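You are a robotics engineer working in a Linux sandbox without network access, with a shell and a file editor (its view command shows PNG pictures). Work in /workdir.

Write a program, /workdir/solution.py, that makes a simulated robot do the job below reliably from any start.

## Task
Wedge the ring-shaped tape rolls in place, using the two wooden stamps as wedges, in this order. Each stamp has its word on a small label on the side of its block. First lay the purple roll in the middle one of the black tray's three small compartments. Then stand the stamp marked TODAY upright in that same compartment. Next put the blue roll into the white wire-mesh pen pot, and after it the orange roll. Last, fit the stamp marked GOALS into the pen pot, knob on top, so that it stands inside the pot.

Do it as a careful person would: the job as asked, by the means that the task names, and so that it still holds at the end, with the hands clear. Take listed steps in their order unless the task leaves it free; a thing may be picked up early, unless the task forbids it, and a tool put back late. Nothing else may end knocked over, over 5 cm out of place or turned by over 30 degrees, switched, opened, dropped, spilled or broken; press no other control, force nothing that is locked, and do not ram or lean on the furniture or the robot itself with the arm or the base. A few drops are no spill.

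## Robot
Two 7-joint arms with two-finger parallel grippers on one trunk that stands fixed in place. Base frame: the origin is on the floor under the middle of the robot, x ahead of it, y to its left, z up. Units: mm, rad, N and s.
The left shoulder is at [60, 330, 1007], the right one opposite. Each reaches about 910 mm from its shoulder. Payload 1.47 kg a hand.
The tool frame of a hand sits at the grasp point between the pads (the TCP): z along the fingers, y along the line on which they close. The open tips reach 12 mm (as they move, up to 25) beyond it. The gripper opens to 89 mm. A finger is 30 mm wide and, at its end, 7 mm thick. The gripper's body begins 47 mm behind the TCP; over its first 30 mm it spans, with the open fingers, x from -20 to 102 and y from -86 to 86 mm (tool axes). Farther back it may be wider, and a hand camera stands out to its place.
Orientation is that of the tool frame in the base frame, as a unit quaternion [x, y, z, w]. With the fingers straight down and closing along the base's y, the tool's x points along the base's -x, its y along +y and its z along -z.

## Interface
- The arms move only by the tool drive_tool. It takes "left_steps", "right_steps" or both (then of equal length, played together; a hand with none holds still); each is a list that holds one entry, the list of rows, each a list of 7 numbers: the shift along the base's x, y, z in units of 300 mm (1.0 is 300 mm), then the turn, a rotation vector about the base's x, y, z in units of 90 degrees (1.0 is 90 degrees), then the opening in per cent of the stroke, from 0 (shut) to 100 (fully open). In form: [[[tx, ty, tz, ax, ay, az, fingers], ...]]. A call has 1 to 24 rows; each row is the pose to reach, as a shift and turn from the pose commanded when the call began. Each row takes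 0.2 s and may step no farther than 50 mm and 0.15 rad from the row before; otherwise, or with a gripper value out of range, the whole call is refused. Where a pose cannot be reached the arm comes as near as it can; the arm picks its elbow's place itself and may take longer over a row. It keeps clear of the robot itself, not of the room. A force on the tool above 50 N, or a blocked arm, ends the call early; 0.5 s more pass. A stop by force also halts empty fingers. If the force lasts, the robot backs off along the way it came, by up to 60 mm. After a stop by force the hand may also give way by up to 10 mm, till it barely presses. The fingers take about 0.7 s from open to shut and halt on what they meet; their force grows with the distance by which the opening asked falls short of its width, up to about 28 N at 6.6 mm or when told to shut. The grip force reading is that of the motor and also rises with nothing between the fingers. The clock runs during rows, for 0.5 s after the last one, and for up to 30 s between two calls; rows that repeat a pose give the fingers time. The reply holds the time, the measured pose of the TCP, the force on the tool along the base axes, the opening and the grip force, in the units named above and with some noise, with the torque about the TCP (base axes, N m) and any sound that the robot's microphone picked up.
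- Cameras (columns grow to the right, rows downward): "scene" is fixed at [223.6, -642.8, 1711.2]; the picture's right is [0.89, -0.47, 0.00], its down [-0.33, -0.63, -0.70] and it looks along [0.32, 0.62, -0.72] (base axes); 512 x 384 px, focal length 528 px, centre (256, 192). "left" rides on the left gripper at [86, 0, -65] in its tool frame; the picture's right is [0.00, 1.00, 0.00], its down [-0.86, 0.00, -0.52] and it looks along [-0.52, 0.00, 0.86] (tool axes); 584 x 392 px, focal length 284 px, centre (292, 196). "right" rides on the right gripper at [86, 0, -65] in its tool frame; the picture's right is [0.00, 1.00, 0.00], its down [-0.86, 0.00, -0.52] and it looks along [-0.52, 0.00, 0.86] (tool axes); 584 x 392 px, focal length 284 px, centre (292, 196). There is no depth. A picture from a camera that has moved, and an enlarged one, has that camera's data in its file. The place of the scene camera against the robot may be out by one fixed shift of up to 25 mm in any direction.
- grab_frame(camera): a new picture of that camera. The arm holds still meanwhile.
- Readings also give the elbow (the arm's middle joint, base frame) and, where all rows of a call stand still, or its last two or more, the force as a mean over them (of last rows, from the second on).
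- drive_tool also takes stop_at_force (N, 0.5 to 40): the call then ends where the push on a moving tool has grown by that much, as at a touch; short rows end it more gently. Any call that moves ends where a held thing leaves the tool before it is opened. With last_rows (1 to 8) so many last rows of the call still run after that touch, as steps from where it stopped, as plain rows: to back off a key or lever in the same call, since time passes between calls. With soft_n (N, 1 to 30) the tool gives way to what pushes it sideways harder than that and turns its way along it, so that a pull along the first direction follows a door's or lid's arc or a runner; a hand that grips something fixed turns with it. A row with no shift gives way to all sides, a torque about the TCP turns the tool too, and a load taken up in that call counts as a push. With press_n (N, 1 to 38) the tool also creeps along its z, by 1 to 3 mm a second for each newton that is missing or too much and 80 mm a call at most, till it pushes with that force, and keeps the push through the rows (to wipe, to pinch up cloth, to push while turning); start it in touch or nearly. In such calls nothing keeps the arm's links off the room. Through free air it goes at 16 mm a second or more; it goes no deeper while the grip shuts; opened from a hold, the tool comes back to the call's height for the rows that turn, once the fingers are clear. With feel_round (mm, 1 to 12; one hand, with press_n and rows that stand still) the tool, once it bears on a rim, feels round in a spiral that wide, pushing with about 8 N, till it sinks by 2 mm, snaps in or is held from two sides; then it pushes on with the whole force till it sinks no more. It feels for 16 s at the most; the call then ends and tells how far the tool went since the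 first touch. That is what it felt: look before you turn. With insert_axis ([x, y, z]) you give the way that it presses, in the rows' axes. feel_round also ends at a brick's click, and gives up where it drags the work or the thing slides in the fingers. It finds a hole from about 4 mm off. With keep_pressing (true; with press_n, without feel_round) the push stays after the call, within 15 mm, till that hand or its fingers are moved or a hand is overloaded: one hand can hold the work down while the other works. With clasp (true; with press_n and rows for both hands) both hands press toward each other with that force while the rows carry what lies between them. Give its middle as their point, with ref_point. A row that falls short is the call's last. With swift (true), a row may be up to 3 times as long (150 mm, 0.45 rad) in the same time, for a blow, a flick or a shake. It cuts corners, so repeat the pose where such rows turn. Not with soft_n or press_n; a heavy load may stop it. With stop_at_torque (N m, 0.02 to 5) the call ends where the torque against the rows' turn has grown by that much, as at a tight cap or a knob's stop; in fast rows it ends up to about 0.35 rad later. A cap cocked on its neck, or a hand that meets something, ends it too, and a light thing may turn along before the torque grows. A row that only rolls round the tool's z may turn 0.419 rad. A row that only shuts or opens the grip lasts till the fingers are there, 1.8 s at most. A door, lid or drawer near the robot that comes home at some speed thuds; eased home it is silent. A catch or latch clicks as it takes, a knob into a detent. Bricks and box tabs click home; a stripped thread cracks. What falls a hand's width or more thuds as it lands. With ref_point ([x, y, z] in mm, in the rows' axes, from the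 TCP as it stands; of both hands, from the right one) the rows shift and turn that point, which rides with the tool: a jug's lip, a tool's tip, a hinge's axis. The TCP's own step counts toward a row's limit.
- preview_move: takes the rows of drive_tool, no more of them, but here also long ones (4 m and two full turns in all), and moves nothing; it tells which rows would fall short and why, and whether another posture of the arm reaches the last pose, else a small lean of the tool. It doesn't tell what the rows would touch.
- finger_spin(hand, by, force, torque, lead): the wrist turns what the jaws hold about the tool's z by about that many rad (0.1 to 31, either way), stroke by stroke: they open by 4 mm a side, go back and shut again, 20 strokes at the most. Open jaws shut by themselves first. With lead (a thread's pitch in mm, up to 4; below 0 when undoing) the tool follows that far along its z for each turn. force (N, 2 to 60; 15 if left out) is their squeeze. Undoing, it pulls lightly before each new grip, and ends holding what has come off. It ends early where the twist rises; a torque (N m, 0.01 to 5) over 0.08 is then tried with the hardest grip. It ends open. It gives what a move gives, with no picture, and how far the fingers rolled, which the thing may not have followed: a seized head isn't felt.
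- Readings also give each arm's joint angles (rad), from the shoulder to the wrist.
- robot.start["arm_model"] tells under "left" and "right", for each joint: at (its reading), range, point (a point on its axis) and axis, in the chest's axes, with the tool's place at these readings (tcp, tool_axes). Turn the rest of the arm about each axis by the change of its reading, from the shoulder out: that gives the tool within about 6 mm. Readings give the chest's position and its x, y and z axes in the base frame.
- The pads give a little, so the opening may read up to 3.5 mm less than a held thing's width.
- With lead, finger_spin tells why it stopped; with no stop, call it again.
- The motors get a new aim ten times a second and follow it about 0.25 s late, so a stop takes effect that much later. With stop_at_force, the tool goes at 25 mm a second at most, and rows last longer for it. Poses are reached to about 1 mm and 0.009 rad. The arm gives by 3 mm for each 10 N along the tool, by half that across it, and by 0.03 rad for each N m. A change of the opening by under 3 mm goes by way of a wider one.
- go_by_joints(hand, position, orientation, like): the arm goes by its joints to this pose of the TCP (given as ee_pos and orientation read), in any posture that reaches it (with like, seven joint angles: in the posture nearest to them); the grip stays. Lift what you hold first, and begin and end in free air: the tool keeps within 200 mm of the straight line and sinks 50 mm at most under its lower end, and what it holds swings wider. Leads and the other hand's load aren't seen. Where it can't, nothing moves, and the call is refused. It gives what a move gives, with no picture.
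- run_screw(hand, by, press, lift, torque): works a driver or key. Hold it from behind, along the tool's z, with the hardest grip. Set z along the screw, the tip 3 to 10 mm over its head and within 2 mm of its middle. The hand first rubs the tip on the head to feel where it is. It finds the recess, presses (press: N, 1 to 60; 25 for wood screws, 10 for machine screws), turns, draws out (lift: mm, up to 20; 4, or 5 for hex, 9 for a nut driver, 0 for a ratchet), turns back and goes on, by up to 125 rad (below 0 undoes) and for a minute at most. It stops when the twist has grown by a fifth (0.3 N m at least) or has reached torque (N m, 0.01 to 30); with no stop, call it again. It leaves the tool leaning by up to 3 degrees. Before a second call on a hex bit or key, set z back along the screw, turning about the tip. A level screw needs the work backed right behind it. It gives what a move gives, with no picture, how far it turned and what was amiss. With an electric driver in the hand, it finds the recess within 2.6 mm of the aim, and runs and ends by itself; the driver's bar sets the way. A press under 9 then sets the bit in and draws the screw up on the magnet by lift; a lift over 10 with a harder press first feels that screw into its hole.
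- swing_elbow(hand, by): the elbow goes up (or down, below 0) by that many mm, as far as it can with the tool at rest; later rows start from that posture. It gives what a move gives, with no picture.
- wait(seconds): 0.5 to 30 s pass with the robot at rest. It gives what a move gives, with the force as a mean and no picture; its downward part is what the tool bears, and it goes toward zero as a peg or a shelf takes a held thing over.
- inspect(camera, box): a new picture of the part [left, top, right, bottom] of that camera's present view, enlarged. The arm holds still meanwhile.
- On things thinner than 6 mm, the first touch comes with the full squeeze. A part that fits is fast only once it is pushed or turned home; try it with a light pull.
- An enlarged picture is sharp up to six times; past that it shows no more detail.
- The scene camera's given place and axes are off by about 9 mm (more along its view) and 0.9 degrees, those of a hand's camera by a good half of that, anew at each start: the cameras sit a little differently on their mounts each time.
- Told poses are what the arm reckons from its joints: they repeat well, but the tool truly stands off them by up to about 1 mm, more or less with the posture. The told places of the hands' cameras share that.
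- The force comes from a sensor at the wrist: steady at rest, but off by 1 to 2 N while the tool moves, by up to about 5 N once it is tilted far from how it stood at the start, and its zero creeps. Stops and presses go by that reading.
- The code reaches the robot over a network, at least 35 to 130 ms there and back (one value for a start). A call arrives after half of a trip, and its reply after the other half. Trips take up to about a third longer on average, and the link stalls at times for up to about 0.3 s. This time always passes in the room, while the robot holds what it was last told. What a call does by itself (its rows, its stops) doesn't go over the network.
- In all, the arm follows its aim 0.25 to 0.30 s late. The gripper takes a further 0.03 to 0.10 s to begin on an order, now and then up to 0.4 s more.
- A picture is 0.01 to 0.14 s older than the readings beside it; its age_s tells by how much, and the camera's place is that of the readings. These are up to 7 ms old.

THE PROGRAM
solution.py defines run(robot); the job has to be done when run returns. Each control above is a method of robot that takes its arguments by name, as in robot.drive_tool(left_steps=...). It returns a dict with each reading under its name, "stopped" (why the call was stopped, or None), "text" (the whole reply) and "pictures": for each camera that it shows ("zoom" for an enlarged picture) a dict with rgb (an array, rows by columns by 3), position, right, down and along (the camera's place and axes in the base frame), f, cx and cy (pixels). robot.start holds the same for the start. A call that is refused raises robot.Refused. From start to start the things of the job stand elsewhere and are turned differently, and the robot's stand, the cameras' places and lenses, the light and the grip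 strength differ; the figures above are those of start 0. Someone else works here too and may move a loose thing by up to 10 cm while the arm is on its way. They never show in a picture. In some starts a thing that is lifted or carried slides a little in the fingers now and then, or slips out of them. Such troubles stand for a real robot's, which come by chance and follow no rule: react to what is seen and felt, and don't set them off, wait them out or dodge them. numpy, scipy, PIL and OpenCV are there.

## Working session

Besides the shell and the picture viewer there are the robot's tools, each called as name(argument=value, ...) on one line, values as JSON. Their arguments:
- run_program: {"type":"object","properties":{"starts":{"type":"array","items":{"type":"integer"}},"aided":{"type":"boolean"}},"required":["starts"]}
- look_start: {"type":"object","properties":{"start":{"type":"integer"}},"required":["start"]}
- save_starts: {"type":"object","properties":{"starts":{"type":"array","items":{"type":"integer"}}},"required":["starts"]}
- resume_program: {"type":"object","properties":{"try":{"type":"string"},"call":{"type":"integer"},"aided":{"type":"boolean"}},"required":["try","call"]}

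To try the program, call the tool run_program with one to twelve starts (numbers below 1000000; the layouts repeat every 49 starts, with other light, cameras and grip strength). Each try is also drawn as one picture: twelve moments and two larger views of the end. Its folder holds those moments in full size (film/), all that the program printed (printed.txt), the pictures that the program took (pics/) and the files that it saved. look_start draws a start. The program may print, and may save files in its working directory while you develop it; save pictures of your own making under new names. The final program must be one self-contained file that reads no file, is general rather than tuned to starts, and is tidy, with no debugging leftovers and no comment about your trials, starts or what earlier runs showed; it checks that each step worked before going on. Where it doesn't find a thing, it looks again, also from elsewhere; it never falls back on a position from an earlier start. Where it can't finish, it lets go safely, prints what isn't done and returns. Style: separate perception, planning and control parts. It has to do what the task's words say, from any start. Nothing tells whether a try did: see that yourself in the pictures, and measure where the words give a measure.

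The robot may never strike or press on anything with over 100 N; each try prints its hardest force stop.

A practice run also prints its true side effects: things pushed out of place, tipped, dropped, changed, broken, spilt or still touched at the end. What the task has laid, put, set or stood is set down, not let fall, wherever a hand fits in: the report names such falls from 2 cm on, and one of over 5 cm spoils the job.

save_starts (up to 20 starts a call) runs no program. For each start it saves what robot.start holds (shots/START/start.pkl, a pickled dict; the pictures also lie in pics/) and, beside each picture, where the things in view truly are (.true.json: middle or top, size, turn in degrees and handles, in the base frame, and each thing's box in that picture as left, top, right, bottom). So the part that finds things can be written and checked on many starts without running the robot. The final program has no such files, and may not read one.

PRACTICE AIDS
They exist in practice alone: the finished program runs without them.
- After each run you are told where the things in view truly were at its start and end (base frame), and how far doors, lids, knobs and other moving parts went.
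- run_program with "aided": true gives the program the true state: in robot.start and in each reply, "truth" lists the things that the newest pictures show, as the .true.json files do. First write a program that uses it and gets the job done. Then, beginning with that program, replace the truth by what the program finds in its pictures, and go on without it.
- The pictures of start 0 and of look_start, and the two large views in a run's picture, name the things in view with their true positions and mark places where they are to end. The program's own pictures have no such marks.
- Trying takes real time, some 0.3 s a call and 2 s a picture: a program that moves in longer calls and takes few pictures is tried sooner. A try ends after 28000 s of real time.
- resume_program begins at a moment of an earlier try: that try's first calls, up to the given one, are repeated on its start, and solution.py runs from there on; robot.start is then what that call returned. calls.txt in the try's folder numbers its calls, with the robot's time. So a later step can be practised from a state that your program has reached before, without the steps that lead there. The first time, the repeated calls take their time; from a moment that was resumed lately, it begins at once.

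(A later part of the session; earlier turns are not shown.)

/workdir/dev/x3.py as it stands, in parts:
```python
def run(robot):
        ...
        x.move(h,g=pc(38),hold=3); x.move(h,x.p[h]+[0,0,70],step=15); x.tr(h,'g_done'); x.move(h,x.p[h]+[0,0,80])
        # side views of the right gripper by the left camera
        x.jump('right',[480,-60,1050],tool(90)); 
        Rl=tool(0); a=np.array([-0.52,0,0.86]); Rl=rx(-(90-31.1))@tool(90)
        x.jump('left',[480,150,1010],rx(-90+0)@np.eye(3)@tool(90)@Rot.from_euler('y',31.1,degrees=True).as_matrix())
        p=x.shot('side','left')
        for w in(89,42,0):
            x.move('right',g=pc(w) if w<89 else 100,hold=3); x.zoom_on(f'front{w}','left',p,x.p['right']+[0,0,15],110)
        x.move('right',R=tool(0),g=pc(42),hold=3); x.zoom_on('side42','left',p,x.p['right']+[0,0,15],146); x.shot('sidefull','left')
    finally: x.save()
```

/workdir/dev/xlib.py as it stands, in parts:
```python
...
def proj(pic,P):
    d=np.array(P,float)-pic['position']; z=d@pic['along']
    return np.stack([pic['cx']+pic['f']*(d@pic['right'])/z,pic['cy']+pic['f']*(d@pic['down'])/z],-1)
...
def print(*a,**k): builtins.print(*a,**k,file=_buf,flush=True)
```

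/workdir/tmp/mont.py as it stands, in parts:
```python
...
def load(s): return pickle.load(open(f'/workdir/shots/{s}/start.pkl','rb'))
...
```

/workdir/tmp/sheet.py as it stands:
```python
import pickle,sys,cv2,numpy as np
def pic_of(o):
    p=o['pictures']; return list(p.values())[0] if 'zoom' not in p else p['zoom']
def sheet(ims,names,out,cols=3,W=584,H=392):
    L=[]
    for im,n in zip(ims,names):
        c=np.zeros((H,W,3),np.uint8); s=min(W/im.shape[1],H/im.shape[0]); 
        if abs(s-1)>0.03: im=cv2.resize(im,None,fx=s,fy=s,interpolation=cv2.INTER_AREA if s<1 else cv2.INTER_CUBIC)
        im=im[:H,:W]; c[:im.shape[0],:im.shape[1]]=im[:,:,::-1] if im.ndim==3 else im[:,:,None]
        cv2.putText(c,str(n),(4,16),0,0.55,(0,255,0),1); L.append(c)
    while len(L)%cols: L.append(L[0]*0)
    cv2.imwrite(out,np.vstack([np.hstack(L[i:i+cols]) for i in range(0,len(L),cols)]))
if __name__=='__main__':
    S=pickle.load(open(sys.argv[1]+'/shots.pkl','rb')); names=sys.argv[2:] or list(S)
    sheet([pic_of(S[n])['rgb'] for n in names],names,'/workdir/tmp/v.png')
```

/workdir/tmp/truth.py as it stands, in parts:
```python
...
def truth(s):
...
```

run_program(starts=[0,3,4,6,11,25,28,31,35,36,39,13], aided=true)

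```text
start 0: the program ran to its end; ended at 56 s after 40 calls; force stops 0; side effects: none; picture: runs/007_start0/film.png
truly, at the start (base frame, mm): washi tape roll middle [784.0, -200.0, 760.0], turned -68.0 degrees; tray top [758.0, -1.0, 754.0], turned 91.0 degrees; rubber stamp middle [564.0, -249.0, 789.0], turned 15.0 degrees; washi tape roll middle [571.0, 329.0, 757.0], turned 115.0 degrees; pen pot middle [880.0, 134.0, 799.0], turned -111.0 degrees; washi tape roll middle [656.0, 401.0, 755.0], turned 49.0 degrees; rubber stamp middle [717.0, -323.0, 789.0], turned -90.0 degrees; pen pot top [880.0, 134.0, 754.0], turned -111.0 degrees
truly, at the end (base frame, mm): washi tape roll middle [784.0, -200.0, 760.0], turned -68.0 degrees; tray top [758.0, -1.0, 754.0], turned 91.0 degrees; rubber stamp middle [564.0, -249.0, 789.0], turned 15.0 degrees; washi tape roll middle [571.0, 329.0, 757.0], turned 115.0 degrees; pen pot middle [880.0, 134.0, 799.0], turned -111.0 degrees; washi tape roll middle [656.0, 401.0, 755.0], turned 49.0 degrees; rubber stamp middle [717.0, -323.0, 789.0], turned -90.0 degrees; pen pot top [880.0, 134.0, 754.0], turned -111.0 degrees
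truly, parts that move: pink sticker book cover turns from 0 (shut) to 180 (open) degrees: -0 at the start, -0 to -0 on the way, -0 at the end; white memo book cover turns from 0 (shut) to 180 (open) degrees: -0 at the start, -0 to -0 on the way, -0 at the end; yellow notebook cover turns from 0 (shut) to 180 (open) degrees: 0 at the start, 0 to 0 on the way, 0 at the end; grey notebook cover turns from 0 (shut) to 180 (open) degrees: -0 at the start, -0 to -0 on the way, -0 at the end

start 3: the program ran to its end; ended at 56 s after 40 calls; force stops 0; side effects: none; picture: runs/007_start3/film.png
truly, at the start (base frame, mm): washi tape roll middle [557.0, -316.0, 760.0], turned -30.0 degrees; tray top [656.0, -147.0, 754.0], turned 13.0 degrees; rubber stamp middle [681.0, -352.0, 789.0], turned 112.0 degrees; washi tape roll middle [431.0, 150.0, 757.0], turned 77.0 degrees; pen pot middle [592.0, 166.0, 799.0], turned -95.0 degrees; washi tape roll middle [532.0, 268.0, 755.0], turned -72.0 degrees; rubber stamp middle [576.0, -551.0, 789.0], turned -37.0 degrees; pen pot top [592.0, 166.0, 754.0], turned -95.0 degrees; drawer tray middle [639.0, -76.0, 767.0], turned 13.0 degrees
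truly, at the end (base frame, mm): washi tape roll middle [557.0, -316.0, 760.0], turned -30.0 degrees; tray top [656.0, -147.0, 754.0], turned 13.0 degrees; rubber stamp middle [681.0, -352.0, 789.0], turned 112.0 degrees; washi tape roll middle [431.0, 150.0, 757.0], turned 77.0 degrees; pen pot middle [592.0, 166.0, 799.0], turned -95.0 degrees; washi tape roll middle [532.0, 268.0, 755.0], turned -72.0 degrees; rubber stamp middle [576.0, -551.0, 789.0], turned -37.0 degrees; pen pot top [592.0, 166.0, 754.0], turned -95.0 degrees
truly, parts that move: pink sticker book cover turns from 0 (shut) to 180 (open) degrees: -0 at the start, -0 to -0 on the way, -0 at the end; yellow notebook cover turns from 0 (shut) to 180 (open) degrees: 0 at the start, 0 to 0 on the way, 0 at the end; zip pull turns from 0 (shut) to 25 (open) degrees: -5.5 at the start, -5.5 to -5.5 on the way, -5.5 at the end; key ring turns from 0 (shut) to 120 (open) degrees: -3.5 at the start, -3.5 to -3.5 on the way, -3.5 at the end; black sticker album cover turns from 0 (shut) to 180 (open) degrees: -0 at the start, -0 to -0 on the way, -0 at the end; white memo book cover turns from 0 (shut) to 180 (open) degrees: -0 at the start, -0 to -0 on the way, -0 at the end; grey notebook cover turns from 0 (shut) to 180 (open) degrees: -0 at the start, -0 to -0 on the way, -0 at the end

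start 4: the program ran to its end; ended at 54 s after 40 calls; force stops 0; side effects: none; picture: runs/007_start4/film.png
truly, at the start (base frame, mm): washi tape roll middle [799.0, -81.0, 760.0], turned -7.0 degrees; tray top [546.0, -110.0, 754.0], turned -6.0 degrees; rubber stamp middle [647.0, -400.0, 789.0], turned -153.0 degrees; washi tape roll middle [627.0, 361.0, 757.0], turned -114.0 degrees; pen pot middle [617.0, 228.0, 799.0], turned -180.0 degrees; washi tape roll middle [555.0, 456.0, 755.0], turned -98.0 degrees; rubber stamp middle [431.0, -537.0, 789.0], turned -93.0 degrees; pen pot top [617.0, 228.0, 754.0], turned -180.0 degrees; drawer tray middle [553.0, -37.0, 767.0], turned -6.0 degrees
truly, at the end (base frame, mm): washi tape roll middle [799.0, -81.0, 760.0], turned -7.0 degrees; tray top [546.0, -110.0, 754.0], turned -6.0 degrees; rubber stamp middle [647.0, -400.0, 789.0], turned -153.0 degrees; washi tape roll middle [627.0, 361.0, 757.0], turned -114.0 degrees; pen pot middle [617.0, 228.0, 799.0], turned -180.0 degrees; washi tape roll middle [555.0, 456.0, 755.0], turned -98.0 degrees; rubber stamp middle [431.0, -537.0, 789.0], turned -93.0 degrees; pen pot top [617.0, 228.0, 754.0], turned -180.0 degrees
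truly, parts that move: pink sticker book cover turns from 0 (shut) to 180 (open) degrees: -0 at the start, -0 to -0 on the way, -0 at the end; white memo book cover turns from 0 (shut) to 180 (open) degrees: -0 at the start, -0 to -0 on the way, -0 at the end; yellow notebook cover turns from 0 (shut) to 180 (open) degrees: 0 at the start, 0 to 0 on the way, 0 at the end; grey notebook cover turns from 0 (shut) to 180 (open) degrees: -0 at the start, -0 to -0 on the way, -0 at the end

start 6: the program ran to its end; ended at 55 s after 40 calls; force stops 0; side effects: none; picture: runs/007_start6/film.png
truly, at the start (base frame, mm): washi tape roll middle [667.0, -265.0, 760.0], turned 57.0 degrees; tray top [751.0, 22.0, 754.0], turned 162.0 degrees; rubber stamp middle [492.0, -340.0, 789.0], turned -86.0 degrees; washi tape roll middle [539.0, 262.0, 757.0], turned 161.0 degrees; pen pot middle [659.0, 273.0, 799.0], turned -86.0 degrees; washi tape roll middle [589.0, 471.0, 755.0], turned -139.0 degrees; rubber stamp middle [558.0, -449.0, 789.0], turned -79.0 degrees; pen pot top [659.0, 273.0, 754.0], turned -86.0 degrees
truly, at the end (base frame, mm): washi tape roll middle [667.0, -265.0, 760.0], turned 57.0 degrees; tray top [751.0, 22.0, 754.0], turned 162.0 degrees; rubber stamp middle [492.0, -340.0, 789.0], turned -86.0 degrees; washi tape roll middle [539.0, 262.0, 757.0], turned 161.0 degrees; pen pot middle [659.0, 273.0, 799.0], turned -86.0 degrees; washi tape roll middle [589.0, 471.0, 755.0], turned -139.0 degrees; rubber stamp middle [558.0, -449.0, 789.0], turned -79.0 degrees
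truly, parts that move: pink sticker book cover turns from 0 (shut) to 180 (open) degrees: -0 at the start, -0 to -0 on the way, -0 at the end; key ring turns from 0 (shut) to 120 (open) degrees: -3.5 at the start, -3.5 to -3.5 on the way, -3.5 at the end; zip pull turns from 0 (shut) to 25 (open) degrees: -5.5 at the start, -5.5 to -5.5 on the way, -5.5 at the end; white memo book cover turns from 0 (shut) to 180 (open) degrees: -0 at the start, -0 to -0 on the way, -0 at the end; yellow notebook cover turns from 0 (shut) to 180 (open) degrees: 0 at the start, 0 to 0 on the way, 0 at the end; grey notebook cover turns from 0 (shut) to 180 (open) degrees: -0 at the start, -0 to -0 on the way, -0 at the end

start 11: the program ran to its end; ended at 50 s after 40 calls; force stops 0; side effects: none; picture: runs/007_start11/film.png
truly, at the start (base frame, mm): washi tape roll middle [667.0, -345.0, 760.0], turned 130.0 degrees; tray top [582.0, -150.0, 754.0], turned -35.0 degrees; rubber stamp middle [672.0, -488.0, 789.0], turned -8.0 degrees; washi tape roll middle [492.0, 227.0, 757.0], turned -92.0 degrees; pen pot middle [913.0, 101.0, 799.0], turned 177.0 degrees; washi tape roll middle [487.0, 473.0, 755.0], turned -134.0 degrees; rubber stamp middle [497.0, -516.0, 789.0], turned -80.0 degrees; pen pot top [913.0, 101.0, 754.0], turned 177.0 degrees; drawer tray middle [624.0, -90.0, 767.0], turned -35.0 degrees
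truly, at the end (base frame, mm): washi tape roll middle [667.0, -345.0, 760.0], turned 130.0 degrees; tray top [582.0, -150.0, 754.0], turned -35.0 degrees; rubber stamp middle [672.0, -488.0, 789.0], turned -8.0 degrees; washi tape roll middle [492.0, 227.0, 757.0], turned -92.0 degrees; pen pot middle [913.0, 101.0, 799.0], turned 177.0 degrees; washi tape roll middle [487.0, 473.0, 755.0], turned -134.0 degrees; rubber stamp middle [497.0, -516.0, 789.0], turned -80.0 degrees; pen pot top [913.0, 101.0, 754.0], turned 177.0 degrees
truly, parts that move: yellow notebook cover turns from 0 (shut) to 180 (open) degrees: 0 at the start, 0 to 0 on the way, 0 at the end; grey notebook cover turns from 0 (shut) to 180 (open) degrees: -0 at the start, -0 to -0 on the way, -0 at the end; black sticker album cover turns from 0 (shut) to 180 (open) degrees: -0 at the start, -0 to -0 on the way, -0 at the end; white memo book cover turns from 0 (shut) to 180 (open) degrees: -0 at the start, -0 to -0 on the way, -0 at the end

start 25: the program ran to its end; ended at 55 s after 40 calls; force stops 0; side effects: none; picture: runs/007_start25/film.png
truly, at the start (base frame, mm): washi tape roll middle [839.0, -96.0, 760.0], turned -158.0 degrees; tray top [621.0, -115.0, 754.0], turned -3.0 degrees; rubber stamp middle [680.0, -374.0, 789.0], turned 140.0 degrees; washi tape roll middle [602.0, 241.0, 757.0], turned 98.0 degrees; pen pot middle [737.0, 229.0, 799.0], turned -6.0 degrees; washi tape roll middle [734.0, 339.0, 755.0], turned 172.0 degrees; rubber stamp middle [701.0, -305.0, 789.0], turned -14.0 degrees; pen pot top [737.0, 229.0, 754.0], turned -6.0 degrees; drawer tray middle [624.0, -42.0, 767.0], turned -3.0 degrees
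truly, at the end (base frame, mm): washi tape roll middle [839.0, -96.0, 760.0], turned -158.0 degrees; tray top [621.0, -115.0, 754.0], turned -3.0 degrees; rubber stamp middle [680.0, -374.0, 789.0], turned 140.0 degrees; washi tape roll middle [602.0, 241.0, 757.0], turned 98.0 degrees; pen pot middle [737.0, 229.0, 799.0], turned -6.0 degrees; washi tape roll middle [734.0, 339.0, 755.0], turned 172.0 degrees; rubber stamp middle [701.0, -305.0, 789.0], turned -14.0 degrees; pen pot top [737.0, 229.0, 754.0], turned -6.0 degrees
truly, parts that move: pink sticker book cover turns from 0 (shut) to 180 (open) degrees: -0 at the start, -0 to -0 on the way, -0 at the end; white memo book cover turns from 0 (shut) to 180 (open) degrees: -0 at the start, -0 to -0 on the way, -0 at the end; yellow notebook cover turns from 0 (shut) to 180 (open) degrees: 0 at the start, 0 to 0 on the way, 0 at the end; grey notebook cover turns from 0 (shut) to 180 (open) degrees: -0 at the start, -0 to -0 on the way, -0 at the end

start 28: the program ran to its end; ended at 55 s after 40 calls; force stops 0; side effects: none; picture: runs/007_start28/film.png
truly, at the start (base frame, mm): washi tape roll middle [470.0, -136.0, 760.0], turned 67.0 degrees; tray top [473.0, 161.0, 754.0], turned 138.0 degrees; rubber stamp middle [439.0, -331.0, 789.0], turned 179.0 degrees; washi tape roll middle [301.0, 357.0, 757.0], turned 93.0 degrees; pen pot middle [674.0, 195.0, 799.0], turned -82.0 degrees; washi tape roll middle [278.0, 483.0, 755.0], turned -150.0 degrees; rubber stamp middle [312.0, -499.0, 789.0], turned -99.0 degrees; pen pot top [674.0, 195.0, 754.0], turned -82.0 degrees; drawer tray middle [424.0, 107.0, 767.0], turned 138.0 degrees; eraser middle [555.0,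 400.0, 756.0], turned -102.0 degrees; sticker sheet middle [663.0, -180.0, 807.0], its own corners [[605.0, -173.0, 751.0], [720.0, -189.0, 751.0], [721.0, -185.0, 862.0], [606.0, -170.0, 862.0]], 10% lying open; sticker sheet middle [663.0, -178.0, 805.0], its own corners [[602.0, -171.0, 751.0], [723.0, -187.0, 751.0], [724.0, -185.0, 859.0], [603.0, -169.0, 859.0]], 10% lying open; canvas zip pouch middle [671.0, -155.0, 808.0]; kraft card middle [666.0, -182.0, 807.0], its own corners [[622.0, -178.0, 751.0], [711.0, -189.0, 751.0], [711.0, -185.0, 863.0], [622.0, -174.0, 863.0]], 12% lying open; grey notebook cover middle [671.0, -162.0, 803.0], turned to -0.0 degrees (shut 0.0, open 180.0); grey notebook middle [670.0, -170.0, 802.0], turned 83.0 degrees
truly, at the end (base frame, mm): washi tape roll middle [470.0, -136.0, 760.0], turned 67.0 degrees; tray top [473.0, 161.0, 754.0], turned 138.0 degrees; rubber stamp middle [439.0, -331.0, 789.0], turned 179.0 degrees; washi tape roll middle [301.0, 357.0, 757.0], turned 93.0 degrees; pen pot middle [674.0, 195.0, 799.0], turned -82.0 degrees; washi tape roll middle [278.0, 483.0, 755.0], turned -150.0 degrees; rubber stamp middle [312.0, -499.0, 789.0], turned -99.0 degrees; pen pot top [674.0, 195.0, 754.0], turned -82.0 degrees; index card middle [498.0, 510.0, 750.0], its own corners [[461.0, 562.0, 750.0], [461.0, 457.0, 750.0], [535.0, 457.0, 750.0], [535.0, 562.0, 750.0]], 100% lying open; eraser middle [555.0, 400.0, 756.0], turned -102.0 degrees; pen middle [560.0, -421.0, 760.0], turned -142.0 degrees; mesh pen pouch middle [582.0, -435.0, 765.0]
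truly, parts that move: grey notebook cover turns from 0 (shut) to 180 (open) degrees: -0 at the start, -0 to -0 on the way, -0 at the end; pink sticker book cover turns from 0 (shut) to 180 (open) degrees: -0 at the start, -0 to -0 on the way, -0 at the end; zip pull turns from 0 (shut) to 25 (open) degrees: -5.5 at the start, -5.5 to -5.5 on the way, -5.5 at the end; key ring turns from 0 (shut) to 120 (open) degrees: -3.5 at the start, -3.5 to -3.5 on the way, -3.5 at the end; lobster clasp turns from 0 (shut) to 110 (open) degrees: -1.4 at the start, -1.4 to -1.4 on the way, -1.4 at the end; white memo book cover turns from 0 (shut) to 180 (open) degrees: -0 at the start, -0 to -0 on the way, -0 at the end; yellow notebook cover turns from 0 (shut) to 180 (open) degrees: 0 at the start, 0 to 0 on the way, 0 at the end; flowered planner strap turns from 0 (shut) to 90 (open) degrees: -0 at the start, -0 to -0 on the way, -0 at the end

start 31: the program ran to its end; ended at 53 s after 40 calls; force stops 0; side effects: none; picture: runs/007_start31/film.png
truly, at the start (base frame, mm): washi tape roll middle [576.0, -169.0, 760.0], turned 160.0 degrees; tray top [596.0, -66.0, 754.0], turned 1.0 degrees; rubber stamp middle [535.0, -294.0, 789.0], turned -161.0 degrees; washi tape roll middle [382.0, 211.0, 757.0], turned 38.0 degrees; pen pot middle [762.0, 210.0, 799.0], turned -94.0 degrees; washi tape roll middle [383.0, 563.0, 755.0], turned -166.0 degrees; rubber stamp middle [427.0, -314.0, 789.0], turned -140.0 degrees; pen pot top [762.0, 210.0, 754.0], turned -94.0 degrees; drawer tray middle [594.0, 7.0, 767.0], turned 1.0 degrees
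truly, at the end (base frame, mm): washi tape roll middle [576.0, -169.0, 760.0], turned 160.0 degrees; tray top [596.0, -66.0, 754.0], turned 1.0 degrees; rubber stamp middle [535.0, -294.0, 789.0], turned -161.0 degrees; washi tape roll middle [382.0, 211.0, 757.0], turned 38.0 degrees; pen pot middle [762.0, 210.0, 799.0], turned -94.0 degrees; washi tape roll middle [383.0, 563.0, 755.0], turned -166.0 degrees; rubber stamp middle [427.0, -314.0, 789.0], turned -140.0 degrees; pen pot top [762.0, 210.0, 754.0], turned -94.0 degrees
truly, parts that move: pink sticker book cover turns from 0 (shut) to 180 (open) degrees: -0 at the start, -0 to -0 on the way, -0 at the end; key ring turns from 0 (shut) to 120 (open) degrees: -3.5 at the start, -3.5 to -3.5 on the way, -3.5 at the end; zip pull turns from 0 (shut) to 25 (open) degrees: -5.5 at the start, -5.5 to -5.5 on the way, -5.5 at the end; white memo book cover turns from 0 (shut) to 180 (open) degrees: -0 at the start, -0 to -0 on the way, -0 at the end; yellow notebook cover turns from 0 (shut) to 180 (open) degrees: 0 at the start, 0 to 0 on the way, 0 at the end; grey notebook cover turns from 0 (shut) to 180 (open) degrees: -0 at the start, -0 to -0 on the way, -0 at the end

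start 35: the program ran to its end; ended at 53 s after 40 calls; force stops 0; side effects: none; picture: runs/007_start35/film.png
truly, at the start (base frame, mm): washi tape roll middle [737.0, -318.0, 760.0], turned 177.0 degrees; tray top [683.0, -113.0, 754.0], turned 82.0 degrees; rubber stamp middle [586.0, -488.0, 789.0], turned 142.0 degrees; washi tape roll middle [632.0, 182.0, 757.0], turned 164.0 degrees; pen pot middle [584.0, 367.0, 799.0], turned 83.0 degrees; washi tape roll middle [697.0, 237.0, 755.0], turned 164.0 degrees; rubber stamp middle [537.0, -629.0, 789.0], turned 155.0 degrees; pen pot top [584.0, 367.0, 754.0], turned 83.0 degrees
truly, at the end (base frame, mm): washi tape roll middle [737.0, -318.0, 760.0], turned 177.0 degrees; tray top [683.0, -113.0, 754.0], turned 82.0 degrees; rubber stamp middle [586.0, -488.0, 789.0], turned 142.0 degrees; washi tape roll middle [632.0, 182.0, 757.0], turned 164.0 degrees; pen pot middle [584.0, 367.0, 799.0], turned 83.0 degrees; washi tape roll middle [697.0, 237.0, 755.0], turned 164.0 degrees; rubber stamp middle [537.0, -629.0, 789.0], turned 155.0 degrees; pen pot top [584.0, 367.0, 754.0], turned 83.0 degrees
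truly, parts that move: pink sticker book cover turns from 0 (shut) to 180 (open) degrees: -0 at the start, -0 to -0 on the way, -0 at the end; grey notebook cover turns from 0 (shut) to 180 (open) degrees: -0 at the start, -0 to -0 on the way, -0 at the end; yellow notebook cover turns from 0 (shut) to 180 (open) degrees: 0 at the start, 0 to 0 on the way, 0 at the end; black sticker album cover turns from 0 (shut) to 180 (open) degrees: -0 at the start, -0 to -0 on the way, -0 at the end; white memo book cover turns from 0 (shut) to 180 (open) degrees: -0 at the start, -0 to -0 on the way, -0 at the end

start 36: the program ran to its end; ended at 54 s after 40 calls; force stops 0; side effects: none; picture: runs/007_start36/film.png
truly, at the start (base frame, mm): washi tape roll middle [600.0, -240.0, 760.0], turned 63.0 degrees; tray top [854.0, -8.0, 754.0], turned 82.0 degrees; rubber stamp middle [455.0, -388.0, 789.0], turned 69.0 degrees; washi tape roll middle [469.0, 173.0, 757.0], turned 149.0 degrees; pen pot middle [608.0, 332.0, 799.0], turned -5.0 degrees; washi tape roll middle [464.0, 336.0, 755.0], turned 5.0 degrees; rubber stamp middle [460.0, -148.0, 789.0], turned -90.0 degrees; pen pot top [608.0, 332.0, 754.0], turned -5.0 degrees
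truly, at the end (base frame, mm): washi tape roll middle [600.0, -240.0, 760.0], turned 63.0 degrees; tray top [854.0, -8.0, 754.0], turned 82.0 degrees; rubber stamp middle [455.0, -388.0, 789.0], turned 69.0 degrees; washi tape roll middle [469.0, 173.0, 757.0], turned 149.0 degrees; pen pot middle [608.0, 332.0, 799.0], turned -5.0 degrees; washi tape roll middle [464.0, 336.0, 755.0], turned 5.0 degrees; rubber stamp middle [460.0, -148.0, 789.0], turned -90.0 degrees; pen pot top [608.0, 332.0, 754.0], turned -5.0 degrees
truly, parts that move: pink sticker book cover turns from 0 (shut) to 180 (open) degrees: -0 at the start, -0 to -0 on the way, -0 at the end; key ring turns from 0 (shut) to 120 (open) degrees: -3.5 at the start, -3.5 to -3.5 on the way, -3.5 at the end; zip pull turns from 0 (shut) to 25 (open) degrees: -5.5 at the start, -5.5 to -5.5 on the way, -5.5 at the end; white memo book cover turns from 0 (shut) to 180 (open) degrees: -0 at the start, -0 to -0 on the way, -0 at the end; yellow notebook cover turns from 0 (shut) to 180 (open) degrees: 0 at the start, 0 to 0 on the way, 0 at the end; grey notebook cover turns from 0 (shut) to 180 (open) degrees: -0 at the start, -0 to -0 on the way, -0 at the end

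start 39: the program ran to its end; ended at 52 s after 40 calls; force stops 0; side effects: none; picture: runs/007_start39/film.png
truly, at the start (base frame, mm): washi tape roll middle [522.0, -182.0, 760.0], turned -148.0 degrees; tray top [467.0, 100.0, 754.0], turned 154.0 degrees; rubber stamp middle [576.0, -274.0, 789.0], turned 111.0 degrees; washi tape roll middle [441.0, 291.0, 757.0], turned -36.0 degrees; pen pot middle [698.0, 213.0, 799.0], turned 78.0 degrees; washi tape roll middle [433.0, 473.0, 755.0], turned -179.0 degrees; rubber stamp middle [322.0, -281.0, 789.0], turned -125.0 degrees; pen pot top [698.0, 213.0, 754.0], turned 78.0 degrees; drawer tray middle [435.0, 34.0, 767.0], turned 154.0 degrees; canvas zip pouch middle [721.0, -205.0, 808.0]; sticker sheet middle [713.0, -230.0, 807.0], its own corners [[655.0, -223.0, 751.0], [770.0, -239.0, 751.0], [771.0, -235.0, 862.0], [656.0, -220.0, 862.0]], 10% lying open; sticker sheet middle [713.0, -228.0, 805.0], its own corners [[652.0, -221.0, 751.0], [773.0, -237.0, 751.0], [774.0, -235.0, 859.0], [653.0, -219.0, 859.0]], 10% lying open; kraft card middle [716.0, -232.0, 807.0], its own corners [[671.0, -228.0, 751.0], [761.0, -239.0, 751.0], [761.0, -235.0, 863.0], [672.0, -224.0, 863.0]], 12% lying open; yellow notebook cover middle [728.0, -199.0, 807.0], turned to 0.0 degrees (shut 0.0, open 180.0); white memo book middle [729.0, -190.0, 803.0], turned -90.0 degrees; grey notebook middle [720.0, -220.0, 802.0], turned 83.0 degrees
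truly, at the end (base frame, mm): washi tape roll middle [522.0, -182.0, 760.0], turned -148.0 degrees; tray top [467.0, 100.0, 754.0], turned 154.0 degrees; rubber stamp middle [576.0, -274.0, 789.0], turned 111.0 degrees; washi tape roll middle [441.0, 291.0, 757.0], turned -36.0 degrees; pen pot middle [698.0, 213.0, 799.0], turned 78.0 degrees; washi tape roll middle [433.0, 473.0, 755.0], turned -179.0 degrees; rubber stamp middle [322.0, -281.0, 789.0], turned -125.0 degrees; pen pot top [698.0, 213.0, 754.0], turned 78.0 degrees; index card middle [548.0, 460.0, 750.0], its own corners [[511.0, 512.0, 750.0], [511.0, 407.0, 750.0], [585.0, 407.0, 750.0], [585.0, 512.0, 750.0]], 100% lying open
truly, parts that move: yellow notebook cover turns from 0 (shut) to 180 (open) degrees: 0 at the start, 0 to 0 on the way, 0 at the end; pink sticker book cover turns from 0 (shut) to 180 (open) degrees: -0 at the start, -0 to -0 on the way, -0 at the end; zip pull turns from 0 (shut) to 25 (open) degrees: -5.5 at the start, -5.5 to -5.5 on the way, -5.5 at the end; key ring turns from 0 (shut) to 120 (open) degrees: -3.5 at the start, -3.5 to -3.5 on the way, -3.5 at the end; lobster clasp turns from 0 (shut) to 110 (open) degrees: -1.4 at the start, -1.4 to -1.4 on the way, -1.4 at the end; white memo book cover turns from 0 (shut) to 180 (open) degrees: -0 at the start, -0 to -0 on the way, -0 at the end; flowered planner strap turns from 0 (shut) to 90 (open) degrees: -0 at the start, -0 to -0 on the way, -0 at the end; grey notebook cover turns from 0 (shut) to 180 (open) degrees: -0 at the start, -0 to -0 on the way, -0 at the end

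start 13: the program ran to its end; ended at 51 s after 40 calls; force stops 0; side effects: none; picture: runs/007_start13/film.png
truly, at the start (base frame, mm): washi tape roll middle [660.0, -234.0, 760.0], turned -97.0 degrees; tray top [710.0, 6.0, 754.0], turned -102.0 degrees; rubber stamp middle [555.0, -440.0, 789.0], turned -77.0 degrees; washi tape roll middle [482.0, 141.0, 757.0], turned 24.0 degrees; pen pot middle [544.0, 319.0, 799.0], turned 21.0 degrees; washi tape roll middle [537.0, 467.0, 755.0], turned 83.0 degrees; rubber stamp middle [480.0, -411.0, 789.0], turned -63.0 degrees; pen pot top [544.0, 319.0, 754.0], turned 21.0 degrees
truly, at the end (base frame, mm): washi tape roll middle [660.0, -234.0, 760.0], turned -97.0 degrees; tray top [710.0, 6.0, 754.0], turned -102.0 degrees; rubber stamp middle [555.0, -440.0, 789.0], turned -77.0 degrees; washi tape roll middle [482.0, 141.0, 757.0], turned 24.0 degrees; pen pot middle [544.0, 319.0, 799.0], turned 21.0 degrees; washi tape roll middle [537.0, 467.0, 755.0], turned 83.0 degrees; rubber stamp middle [480.0, -411.0, 789.0], turned -63.0 degrees; pen pot top [544.0, 319.0, 754.0], turned 21.0 degrees
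truly, parts that move: pink sticker book cover turns from 0 (shut) to 180 (open) degrees: -0 at the start, -0 to -0 on the way, -0 at the end; key ring turns from 0 (shut) to 120 (open) degrees: -3.5 at the start, -3.5 to -3.5 on the way, -3.5 at the end; zip pull turns from 0 (shut) to 25 (open) degrees: -5.5 at the start, -5.5 to -5.5 on the way, -5.5 at the end; white memo book cover turns from 0 (shut) to 180 (open) degrees: -0 at the start, -0 to -0 on the way, -0 at the end; yellow notebook cover turns from 0 (shut) to 180 (open) degrees: 0 at the start, 0 to 0 on the way, 0 at the end; grey notebook cover turns from 0 (shut) to 180 (open) degrees: -0 at the start, -0 to -0 on the way, -0 at the end
```

```bash
cd /workdir; cat runs/007_start*/log.txt | grep -c jump; python3 tmp/sheet.py runs/007_start28 right0 right1 right2 right3 right4 right5 left0 left1 left2 left3 left4 left5; python3 - <<'E'
import cv2
im=cv2.imread('/workdir/tmp/v.png'); cv2.imwrite('/workdir/tmp/v.png',cv2.resize(im,None,fx=0.8,fy=0.8,interpolation=cv2.INTER_AREA))
E
```

```text
180
```

View /workdir/tmp/v.png

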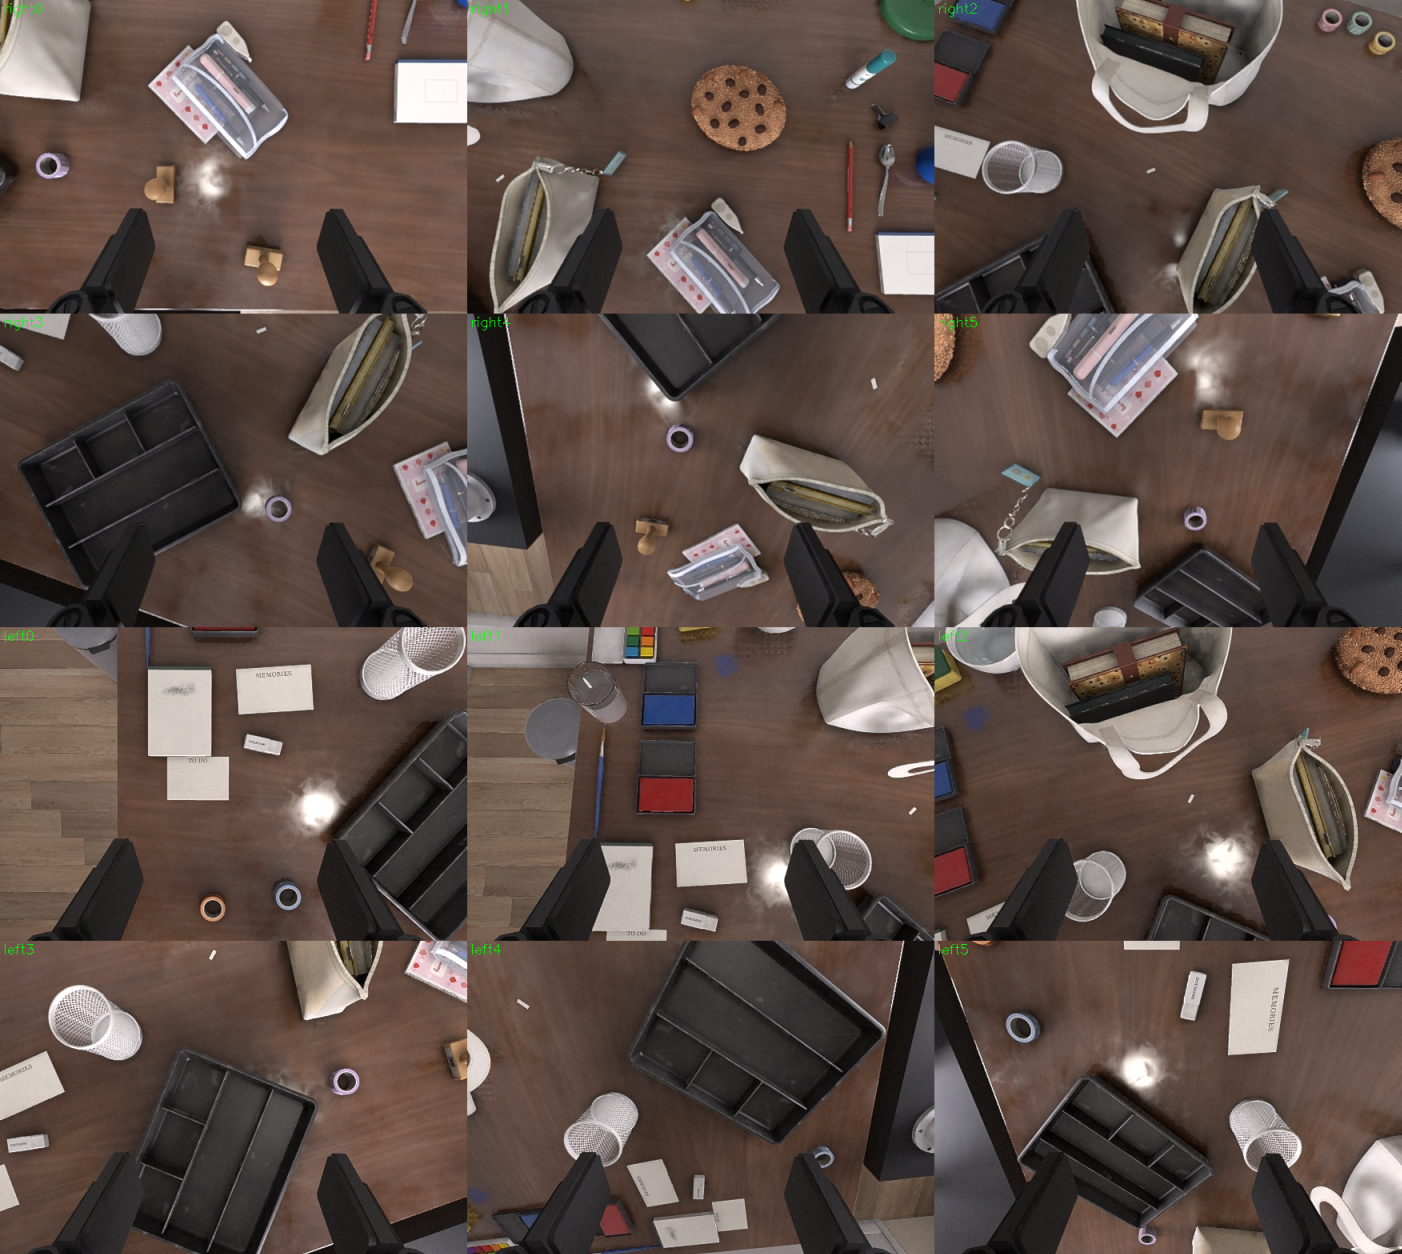

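```bash
cd /workdir; cat > dev/p0_head.py <<'E'
"""Wedge three tape rolls in place with two stamps.

The program has three parts: perception (cameras, models of the things and their
fitting), planning (reach, clearance, grasps, viewpoints) and control (motions,
skills and the job).  Lengths are in mm; a pose is a 4 x 4 matrix in the base frame.
"""
import itertools
from dataclasses import dataclass, field

import cv2
import numpy as np
from scipy import ndimage
from scipy.optimize import least_squares
from scipy.spatial.transform import Rotation

# ======================================================================================
# Shapes and poses
# ======================================================================================

HANDS = ("left", "right")
UP = np.array([0.0, 0.0, 1.0])
DESK_HEIGHT = 750.0                                  # usual height; it is measured anyway
DESK_AREA = ((180.0, -820.0), (1080.0, 760.0))       # the part of the room that is searched

CAMERA_PLACE = np.array([86.0, 0.0, -65.0])          # hand camera in the tool frame
CAMERA_AXES = np.array([[0.0, -0.8565, -0.5162], [1.0, 0.0, 0.0], [0.0, -0.5162, 0.8565]])
FULL_OPENING = 88.9


def pose(position=(0.0, 0.0, 0.0), rotation=None):
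    result = np.eye(4)
    result[:3, 3] = position
    if rotation is not None:
        result[:3, :3] = rotation
    return result


def turn(rotation_vector):
    """Rotation matrix of a rotation vector (rad)."""
    return cv2.Rodrigues(np.asarray(rotation_vector, float))[0]


def turn_between(first, second):
    """Rotation vector that takes the first pose's axes to the second's."""
    return Rotation.from_matrix(second[:3, :3] @ first[:3, :3].T).as_rotvec()


def yawed(degrees):
    return turn(UP * np.radians(degrees))


def hand_axes(yaw, lean):
    """Tool axes with the camera's side toward yaw and the fingers leaning that way (degrees)."""
    return yawed(yaw) @ turn([0.0, -np.radians(lean), 0.0]) @ np.diag([1.0, -1.0, -1.0])


def inverse(frame):
    return pose(-frame[:3, :3].T @ frame[:3, 3], frame[:3, :3].T)


def apply(frame, points):
    return np.asarray(points, float) @ frame[:3, :3].T + frame[:3, 3]


def shifted(frame, shift):
    return pose(frame[:3, 3] + shift, frame[:3, :3])


def unit(vectors):
    return vectors / np.maximum(np.linalg.norm(vectors, axis=-1, keepdims=True), 1e-9)


def heading(vector):
    return float(np.degrees(np.arctan2(vector[1], vector[0])))


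def wrapped(degrees, period=360.0):
    return (degrees + period / 2) % period - period / 2


def tilt(frame):
    """Angle in degrees between a pose's z axis and the vertical."""
    return float(np.degrees(np.arccos(np.clip(frame[2, 2], -1.0, 1.0))))


def distance(first, second):
    """Level distance between two poses."""
    return float(np.linalg.norm(first[:2, 3] - second[:2, 3]))


def circle(radius, height, count):
    angles = np.linspace(0.0, 2 * np.pi, count, endpoint=False)
    return np.stack([radius * np.cos(angles), radius * np.sin(angles), np.full(count, height)], 1)


def box_corners(low, high):
    return np.array(list(itertools.product(*zip(low, high))), float)


def fingertip(opening):
    """How far the tips reach beyond the TCP: the fingers swing forward as they close."""
    return np.sqrt(55.0 ** 2 - (opening / 2 - 9.0) ** 2) - 29.9


def finger_boxes(opening):
    """Plate, backing, knuckle and links of both fingers as (low, high) in the tool frame."""
    tip, pad = fingertip(opening), opening / 2
    parts = ((15.0, 0.0, 7.5, 0.0, 46.0), (8.5, 7.5, 13.5, 12.0, 40.0), (13.0, 2.0, 20.0, 38.0, 56.0),
             (13.0, 0.0, 33.0, 52.0, 70.0), (8.0, 20.0, 46.0, 66.0, 100.0))
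    return [((-half, min(side * (pad + near), side * (pad + far)), tip - back),
             (half, max(side * (pad + near), side * (pad + far)), tip - front))
            for side in (-1, 1) for half, near, far, front, back in parts]
E
cat > dev/p1_view.py <<'E'


# ======================================================================================
# Perception: pictures and cameras
# ======================================================================================

class View:
    """One picture with its camera's pose, corrected by the measured error of the mount."""

    def __init__(self, picture, mount=None, tool=None, opening=FULL_OPENING):
        self.rgb = np.ascontiguousarray(picture["rgb"], np.uint8)
        axes = np.stack([picture["right"], picture["down"], picture["along"]], 1)
        self.told = pose(picture["position"], Rotation.from_matrix(axes).as_matrix())
        self.focal = float(picture["f"])
        self.centre = np.array([picture["cx"], picture["cy"]], float) - 0.5
        self.tool, self.opening = tool, opening
        self.size = np.array(self.rgb.shape[1::-1])
        self.colour = cv2.GaussianBlur(np.log(self.rgb.astype(np.float32) + 12.0), (0, 0), 0.7)
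        self.set_mount(np.eye(4) if mount is None else mount, margin=14.0 if mount is None else 2.0)

    def set_mount(self, mount, margin=2.0):
        self.camera = self.told @ mount
        self.eye = self.camera[:3, 3]
        self.clear = np.ones(self.rgb.shape[:2], np.uint8)
        if self.tool is not None:
            for low, high in finger_boxes(self.opening):
                self.hide(apply(self.tool, box_corners(np.subtract(low, margin / 2), np.add(high, margin / 2))))

    def hide(self, points):
        """Mark the convex body spanned by these points as blocking the view."""
        self.clear[self.outline_mask(points) > 0] = 0

    def outline_mask(self, points):
        mask = np.zeros(self.clear.shape, np.uint8)
        pixels = self.project(points)
        pixels = pixels[np.abs(pixels).max(1) < 2e4]
        if len(pixels) > 2:
            cv2.fillConvexPoly(mask, cv2.convexHull(np.round(pixels).astype(np.int32)), 1)
        return mask

    def project(self, points):
        local = (np.asarray(points, float) - self.eye) @ self.camera[:3, :3]
        depth = local[..., 2:]
        return np.where(depth > 5.0, self.centre + self.focal * local[..., :2] / np.maximum(depth, 5.0), -1e5)

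    def local_rays(self, pixels):
        flat = (np.asarray(pixels, float) - self.centre) / self.focal
        return unit(np.concatenate([flat, np.ones(flat.shape[:-1] + (1,))], -1))

    def on_level(self, pixels, height):
        """Where the rays through these pixels meet a level plane."""
        rays = self.local_rays(pixels) @ self.camera[:3, :3].T
        return self.eye + rays * (height - self.eye[2]) / np.minimum(rays[..., 2:], -1e-3)

    def sample(self, image, pixels, interpolation=cv2.INTER_LINEAR):
        """Values of an image at any array of pixels; zero outside the picture."""
        flat = pixels.reshape(-1, 2).astype(np.float32)
        padded = np.zeros((-(-max(len(flat), 1) // 1024) * 1024, 2), np.float32)
        padded[:len(flat)] = flat
        values = cv2.remap(image, padded.reshape(-1, 1024, 2), None, interpolation)
        return values.reshape(len(padded), -1)[:len(flat)].reshape(pixels.shape[:-1] + image.shape[2:])

    def unblocked(self, pixels):
        inside = ((pixels >= 1) & (pixels <= self.size - 2)).all(-1)
        return inside & (self.sample(self.clear, pixels, cv2.INTER_NEAREST) > 0)

    def sees(self, points):
        return self.unblocked(self.project(points))

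    def pixel_size(self, point):
        """Width in mm of one pixel at this point."""
        return max(float((point - self.eye) @ self.camera[:3, 2]), 5.0) / self.focal

    def plan_view(self, grid, height):
        """Log colours on a level plane as seen from straight above, and where they are known."""
        pixels = self.project(grid.points(height))
        return self.sample(self.colour, pixels), self.unblocked(pixels)


class Grid:
    """Square cells over a level rectangle; rows run along x and columns along y."""

    def __init__(self, low, high, cell):
        self.low, self.cell = np.array(low, float), cell
        self.shape = tuple(np.ceil((np.array(high) - self.low) / cell).astype(int) + 1)

    def place(self, index):
        return self.low + np.asarray(index) * self.cell

    def index(self, points):
        cells = np.round((np.asarray(points)[..., :2] - self.low) / self.cell).astype(int)
        return np.clip(cells[..., 0], 0, self.shape[0] - 1), np.clip(cells[..., 1], 0, self.shape[1] - 1)

    def points(self, height):
        places = self.place(np.moveaxis(np.indices(self.shape), 0, -1))
        return np.dstack([places, np.full(self.shape, height)])


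def matched_rays(views):
    """Rays (in camera axes) of the features that two of the views share, and those views' indices."""
    sift, matcher = cv2.SIFT_create(contrastThreshold=0.012, enable_precise_upscale=True), cv2.BFMatcher()
    features = []
    for view in views:
        keys, descriptors = sift.detectAndCompute(cv2.cvtColor(view.rgb, cv2.COLOR_RGB2GRAY), view.clear)
        features.append((view.local_rays(np.array([key.pt for key in keys]).reshape(-1, 2)), descriptors))
    rows = []
    for i, j in itertools.combinations(range(len(views)), 2):
        if min(len(features[i][0]), len(features[j][0])) < 2:
            continue
        for best, second in matcher.knnMatch(features[i][1], features[j][1], k=2):
            if best.distance < 0.8 * second.distance:
                rows.append([i, j, *features[i][0][best.queryIdx], *features[j][0][best.trainIdx]])
    rows = np.array(rows).reshape(-1, 8)
    return rows[:, :2].astype(int), rows[:, 2:].reshape(-1, 2, 3)


def mount_pose(numbers):
    return pose(numbers[:3], turn(numbers[3:6] / 200.0))


def calibrate_mount(views):
    """Error of a hand camera's mount, such that rays to the same feature meet; also those features."""
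    pairs, rays = matched_rays(views)
    told = np.array([view.told for view in views])

    def meeting(numbers):
        cameras = (told @ mount_pose(numbers))[pairs]
        eyes, along = cameras[..., :3, 3], np.einsum("nkij,nkj->nki", cameras[..., :3, :3], rays)
        normal, base = np.cross(along[:, 0], along[:, 1]), eyes[:, 1] - eyes[:, 0]
        sine = np.maximum(np.linalg.norm(normal, axis=1), 1e-6)
        depth = np.sum(np.cross(base, along[:, 1]) * normal, 1) / sine ** 2
        return np.sum(base * normal, 1) / sine, eyes[:, 0] + depth[:, None] * along[:, 0], sine

    numbers = np.zeros(6)
    for gate, scale in ((25.0, 4.0), (6.0, 1.0), (2.5, 0.5)):
        miss, points, sine = meeting(numbers)
        good = (np.abs(miss) < gate) & (sine > 0.2) & (np.abs(points[:, 2] - DESK_HEIGHT - 60.0) < 140.0)
        numbers = least_squares(lambda x: np.r_[meeting(x)[0][good] / scale, x / 8.0], numbers, loss="cauchy").x
    return mount_pose(numbers), meeting(numbers)[1][good]
E
cat > dev/data.py <<'E'
import pickle,glob,sys,time,os
sys.path.insert(0,'/workdir/tmp')
import truth as _t, sheet as _s
sheet=_s.sheet
def load_parts(g,parts=None):
    src=''.join(open(p).read() for p in sorted(glob.glob('/workdir/dev/p[0-9]*.py')))
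    open('/workdir/tmp/_all.py','w').write(src)
    exec(compile(src,'/workdir/tmp/_all.py','exec'),g)
load_parts(globals())
SV=[0,3,4,6,11,13,25,28,31,35,36,39]
def tool_of(o,h): return pose(o[h+'_ee_pos'],Rotation.from_quat(o[h+'_orientation']).as_matrix())
def survey_views(s,calib=True):
    S=pickle.load(open(f'/workdir/runs/007_start{s}/shots.pkl','rb'))
    V={h:[View(S[f'{h}{i}']['pictures'][h],None,tool_of(S[f'{h}{i}pose'],h)) for i in range(6)] for h in HANDS}
    if calib:
        f=f'/workdir/tmp/mount{s}.pkl'
        if not os.path.exists(f): pickle.dump({h:calibrate_mount(V[h]) for h in HANDS},open(f,'wb'))
        M=pickle.load(open(f,'rb'))
        for h in HANDS:
            for v in V[h]: v.set_mount(M[h][0])
    return V,_t.truth(s)
def show(ims,names=None,cols=3,W=584,H=392): sheet(ims,names or ['']*len(ims),'/workdir/tmp/v.png',cols,W,H)
def unlog(c): return np.clip(np.exp(c)-12,0,255).astype(np.uint8)
np.set_printoptions(precision=2,suppress=True,linewidth=170)
E
cat > tmp/t1.py <<'E'
import sys; sys.path.insert(0,'/workdir/dev')
from data import *
for s in SV:
    V,T=survey_views(s,False)
    for h in HANDS:
        t=time.time(); M,P=calibrate_mount(V[h]); z=P[:,2]; zs=np.arange(735,765,0.25); hist=[np.sum(np.exp(-(z-a)**2/2)) for a in zs]
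        print(s,h,M[:3,3],np.degrees(Rotation.from_matrix(M[:3,:3]).as_rotvec()),len(P),zs[np.argmax(hist)],'%.0f'%max(hist),'%.1fs'%(time.time()-t))
E
python3 tmp/t1.py
```

```text
0 left [ 3.22 -4.36 -4.12] [ 0.12  0.05 -0.28] 66 760.5 15 0.6s
0 right [-0.1  -2.08 -8.95] [ 0.17  0.03 -0.39] 82 754.75 26 0.9s
3 left [-1.28  0.16 -2.54] [-0.72 -0.38  0.08] 118 748.75 23 0.8s
3 right [-0.59  3.35 -3.38] [-0.23 -0.71 -0.29] 57 752.75 10 0.8s
4 left [ 4.78 -2.47 -3.03] [ 0.01 -0.01  0.14] 77 754.5 17 0.8s
4 right [ -4.17  -1.5  -16.31] [0.06 0.92 0.06] 81 756.0 16 0.9s
6 left [-3.13 -1.6   0.86] [-0.26  0.34  0.34] 76 752.0 14 0.9s
6 right [-3.92  2.19 -0.19] [ 0.12 -0.13  0.37] 94 751.25 30 0.8s
11 left [ 1.49 -1.36 -0.04] [ 0.13  0.12 -0.  ] 49 753.5 18 0.5s
11 right [-5.11 -2.51 -1.7 ] [-0.76  0.51  0.34] 48 748.25 7 0.9s
13 left [-1.78  0.5   6.67] [-0.33  0.6  -0.2 ] 57 750.25 14 0.8s
13 right [0.21 0.37 1.49] [-0.71  0.17  0.21] 38 749.75 10 0.5s
25 left [1.67 2.29 2.89] [-0.37 -0.34 -0.06] 51 746.0 11 0.7s
25 right [-1.5  -0.98 -5.72] [ 0.13  0.51 -0.08] 66 747.0 14 0.6s
28 left [ 0.57 -2.34 -1.38] [ 0.15 -0.01 -0.32] 68 761.5 17 0.7s
28 right [-0.91 -5.39 -8.67] [-0.5  -0.31 -0.12] 123 754.0 54 0.7s
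31 left [-4.17  4.38 -6.93] [-0.52  0.13 -0.3 ] 107 752.0 22 0.6s
31 right [-6.35 -0.93 -4.11] [-0.26 -0.09 -0.28] 99 753.75 19 0.9s
35 left [ 0.36  0.99 -3.62] [-0.17 -0.18 -1.06] 128 750.5 43 0.7s
35 right [ 3.67 -4.18 -4.77] [-0.52 -0.18  0.2 ] 77 748.25 30 0.6s
36 left [ 4.8  -2.94  3.75] [0.45 0.14 0.36] 117 751.0 31 0.7s
36 right [ 1.03 -1.8  -4.32] [ 0.55  0.34 -0.02] 92 748.0 21 0.9s
39 left [-6.06 -2.39 -3.86] [ 0.19  0.44 -0.22] 105 750.75 25 0.6s
39 right [-4.18 -0.82 -7.72] [-0.14  0.13 -0.04] 68 752.75 33 0.5s
```

```bash
cd /workdir; cat > tmp/t2.py <<'E'
import sys; sys.path.insert(0,'/workdir/dev')
from data import *
S=pickle.load(open('runs/003_start1/shots.pkl','rb'))
def ortho(v,F,xr,yr,z,res,grid=10):
    xs=np.arange(*xr,res); ys=np.arange(*yr,res)
    P=np.stack([*np.meshgrid(xs,ys),np.full((len(ys),len(xs)),z)],-1)
    im=v.sample(v.rgb,v.project(apply(F,P)),cv2.INTER_CUBIC); im=(255*(im/255.)**0.6).astype(np.uint8)
    for x in range(int(np.ceil(xr[0]/grid)*grid),int(xr[1]),grid):
        i=int((x-xr[0])/res); cv2.line(im,(i,0),(i,8),(0,255,0)); 
        if x%(grid*5)==0: cv2.putText(im,str(x),(i,22),0,0.4,(0,255,0))
    for y in range(int(np.ceil(yr[0]/grid)*grid),int(yr[1]),grid):
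        i=int((y-yr[0])/res); cv2.line(im,(0,i),(8,i),(0,255,0))
        if y%(grid*5)==0: cv2.putText(im,str(y),(10,i+4),0,0.4,(0,255,0))
    return im
V,T=survey_views(28)
F=pose([424,107,750],yawed(138))
ims=[ortho(V['left'][4],F,(-170,170),(-135,135),35,0.45),ortho(V['right'][3],F,(-170,170),(-135,135),35,0.45)]
v=View(S['sidefull']['pictures']['left']) if 0 else None
S5=pickle.load(open('runs/005_start20/shots.pkl','rb'))
ims.append(cv2.resize((255*(S5['sidefull']['pictures']['left']['rgb'][0:100,320:520]/255.)**0.5).astype(np.uint8),None,fx=3.7,fy=3.7,interpolation=cv2.INTER_CUBIC))
ims.append(cv2.resize((255*(S5['front42']['pictures']['zoom']['rgb'][60:392,0:300]/255.)**0.45).astype(np.uint8),None,fx=1.8,fy=1.8,interpolation=cv2.INTER_CUBIC))
show(ims,None,2,756,600)
E
python3 tmp/t2.py
```

```text
(no output)
```

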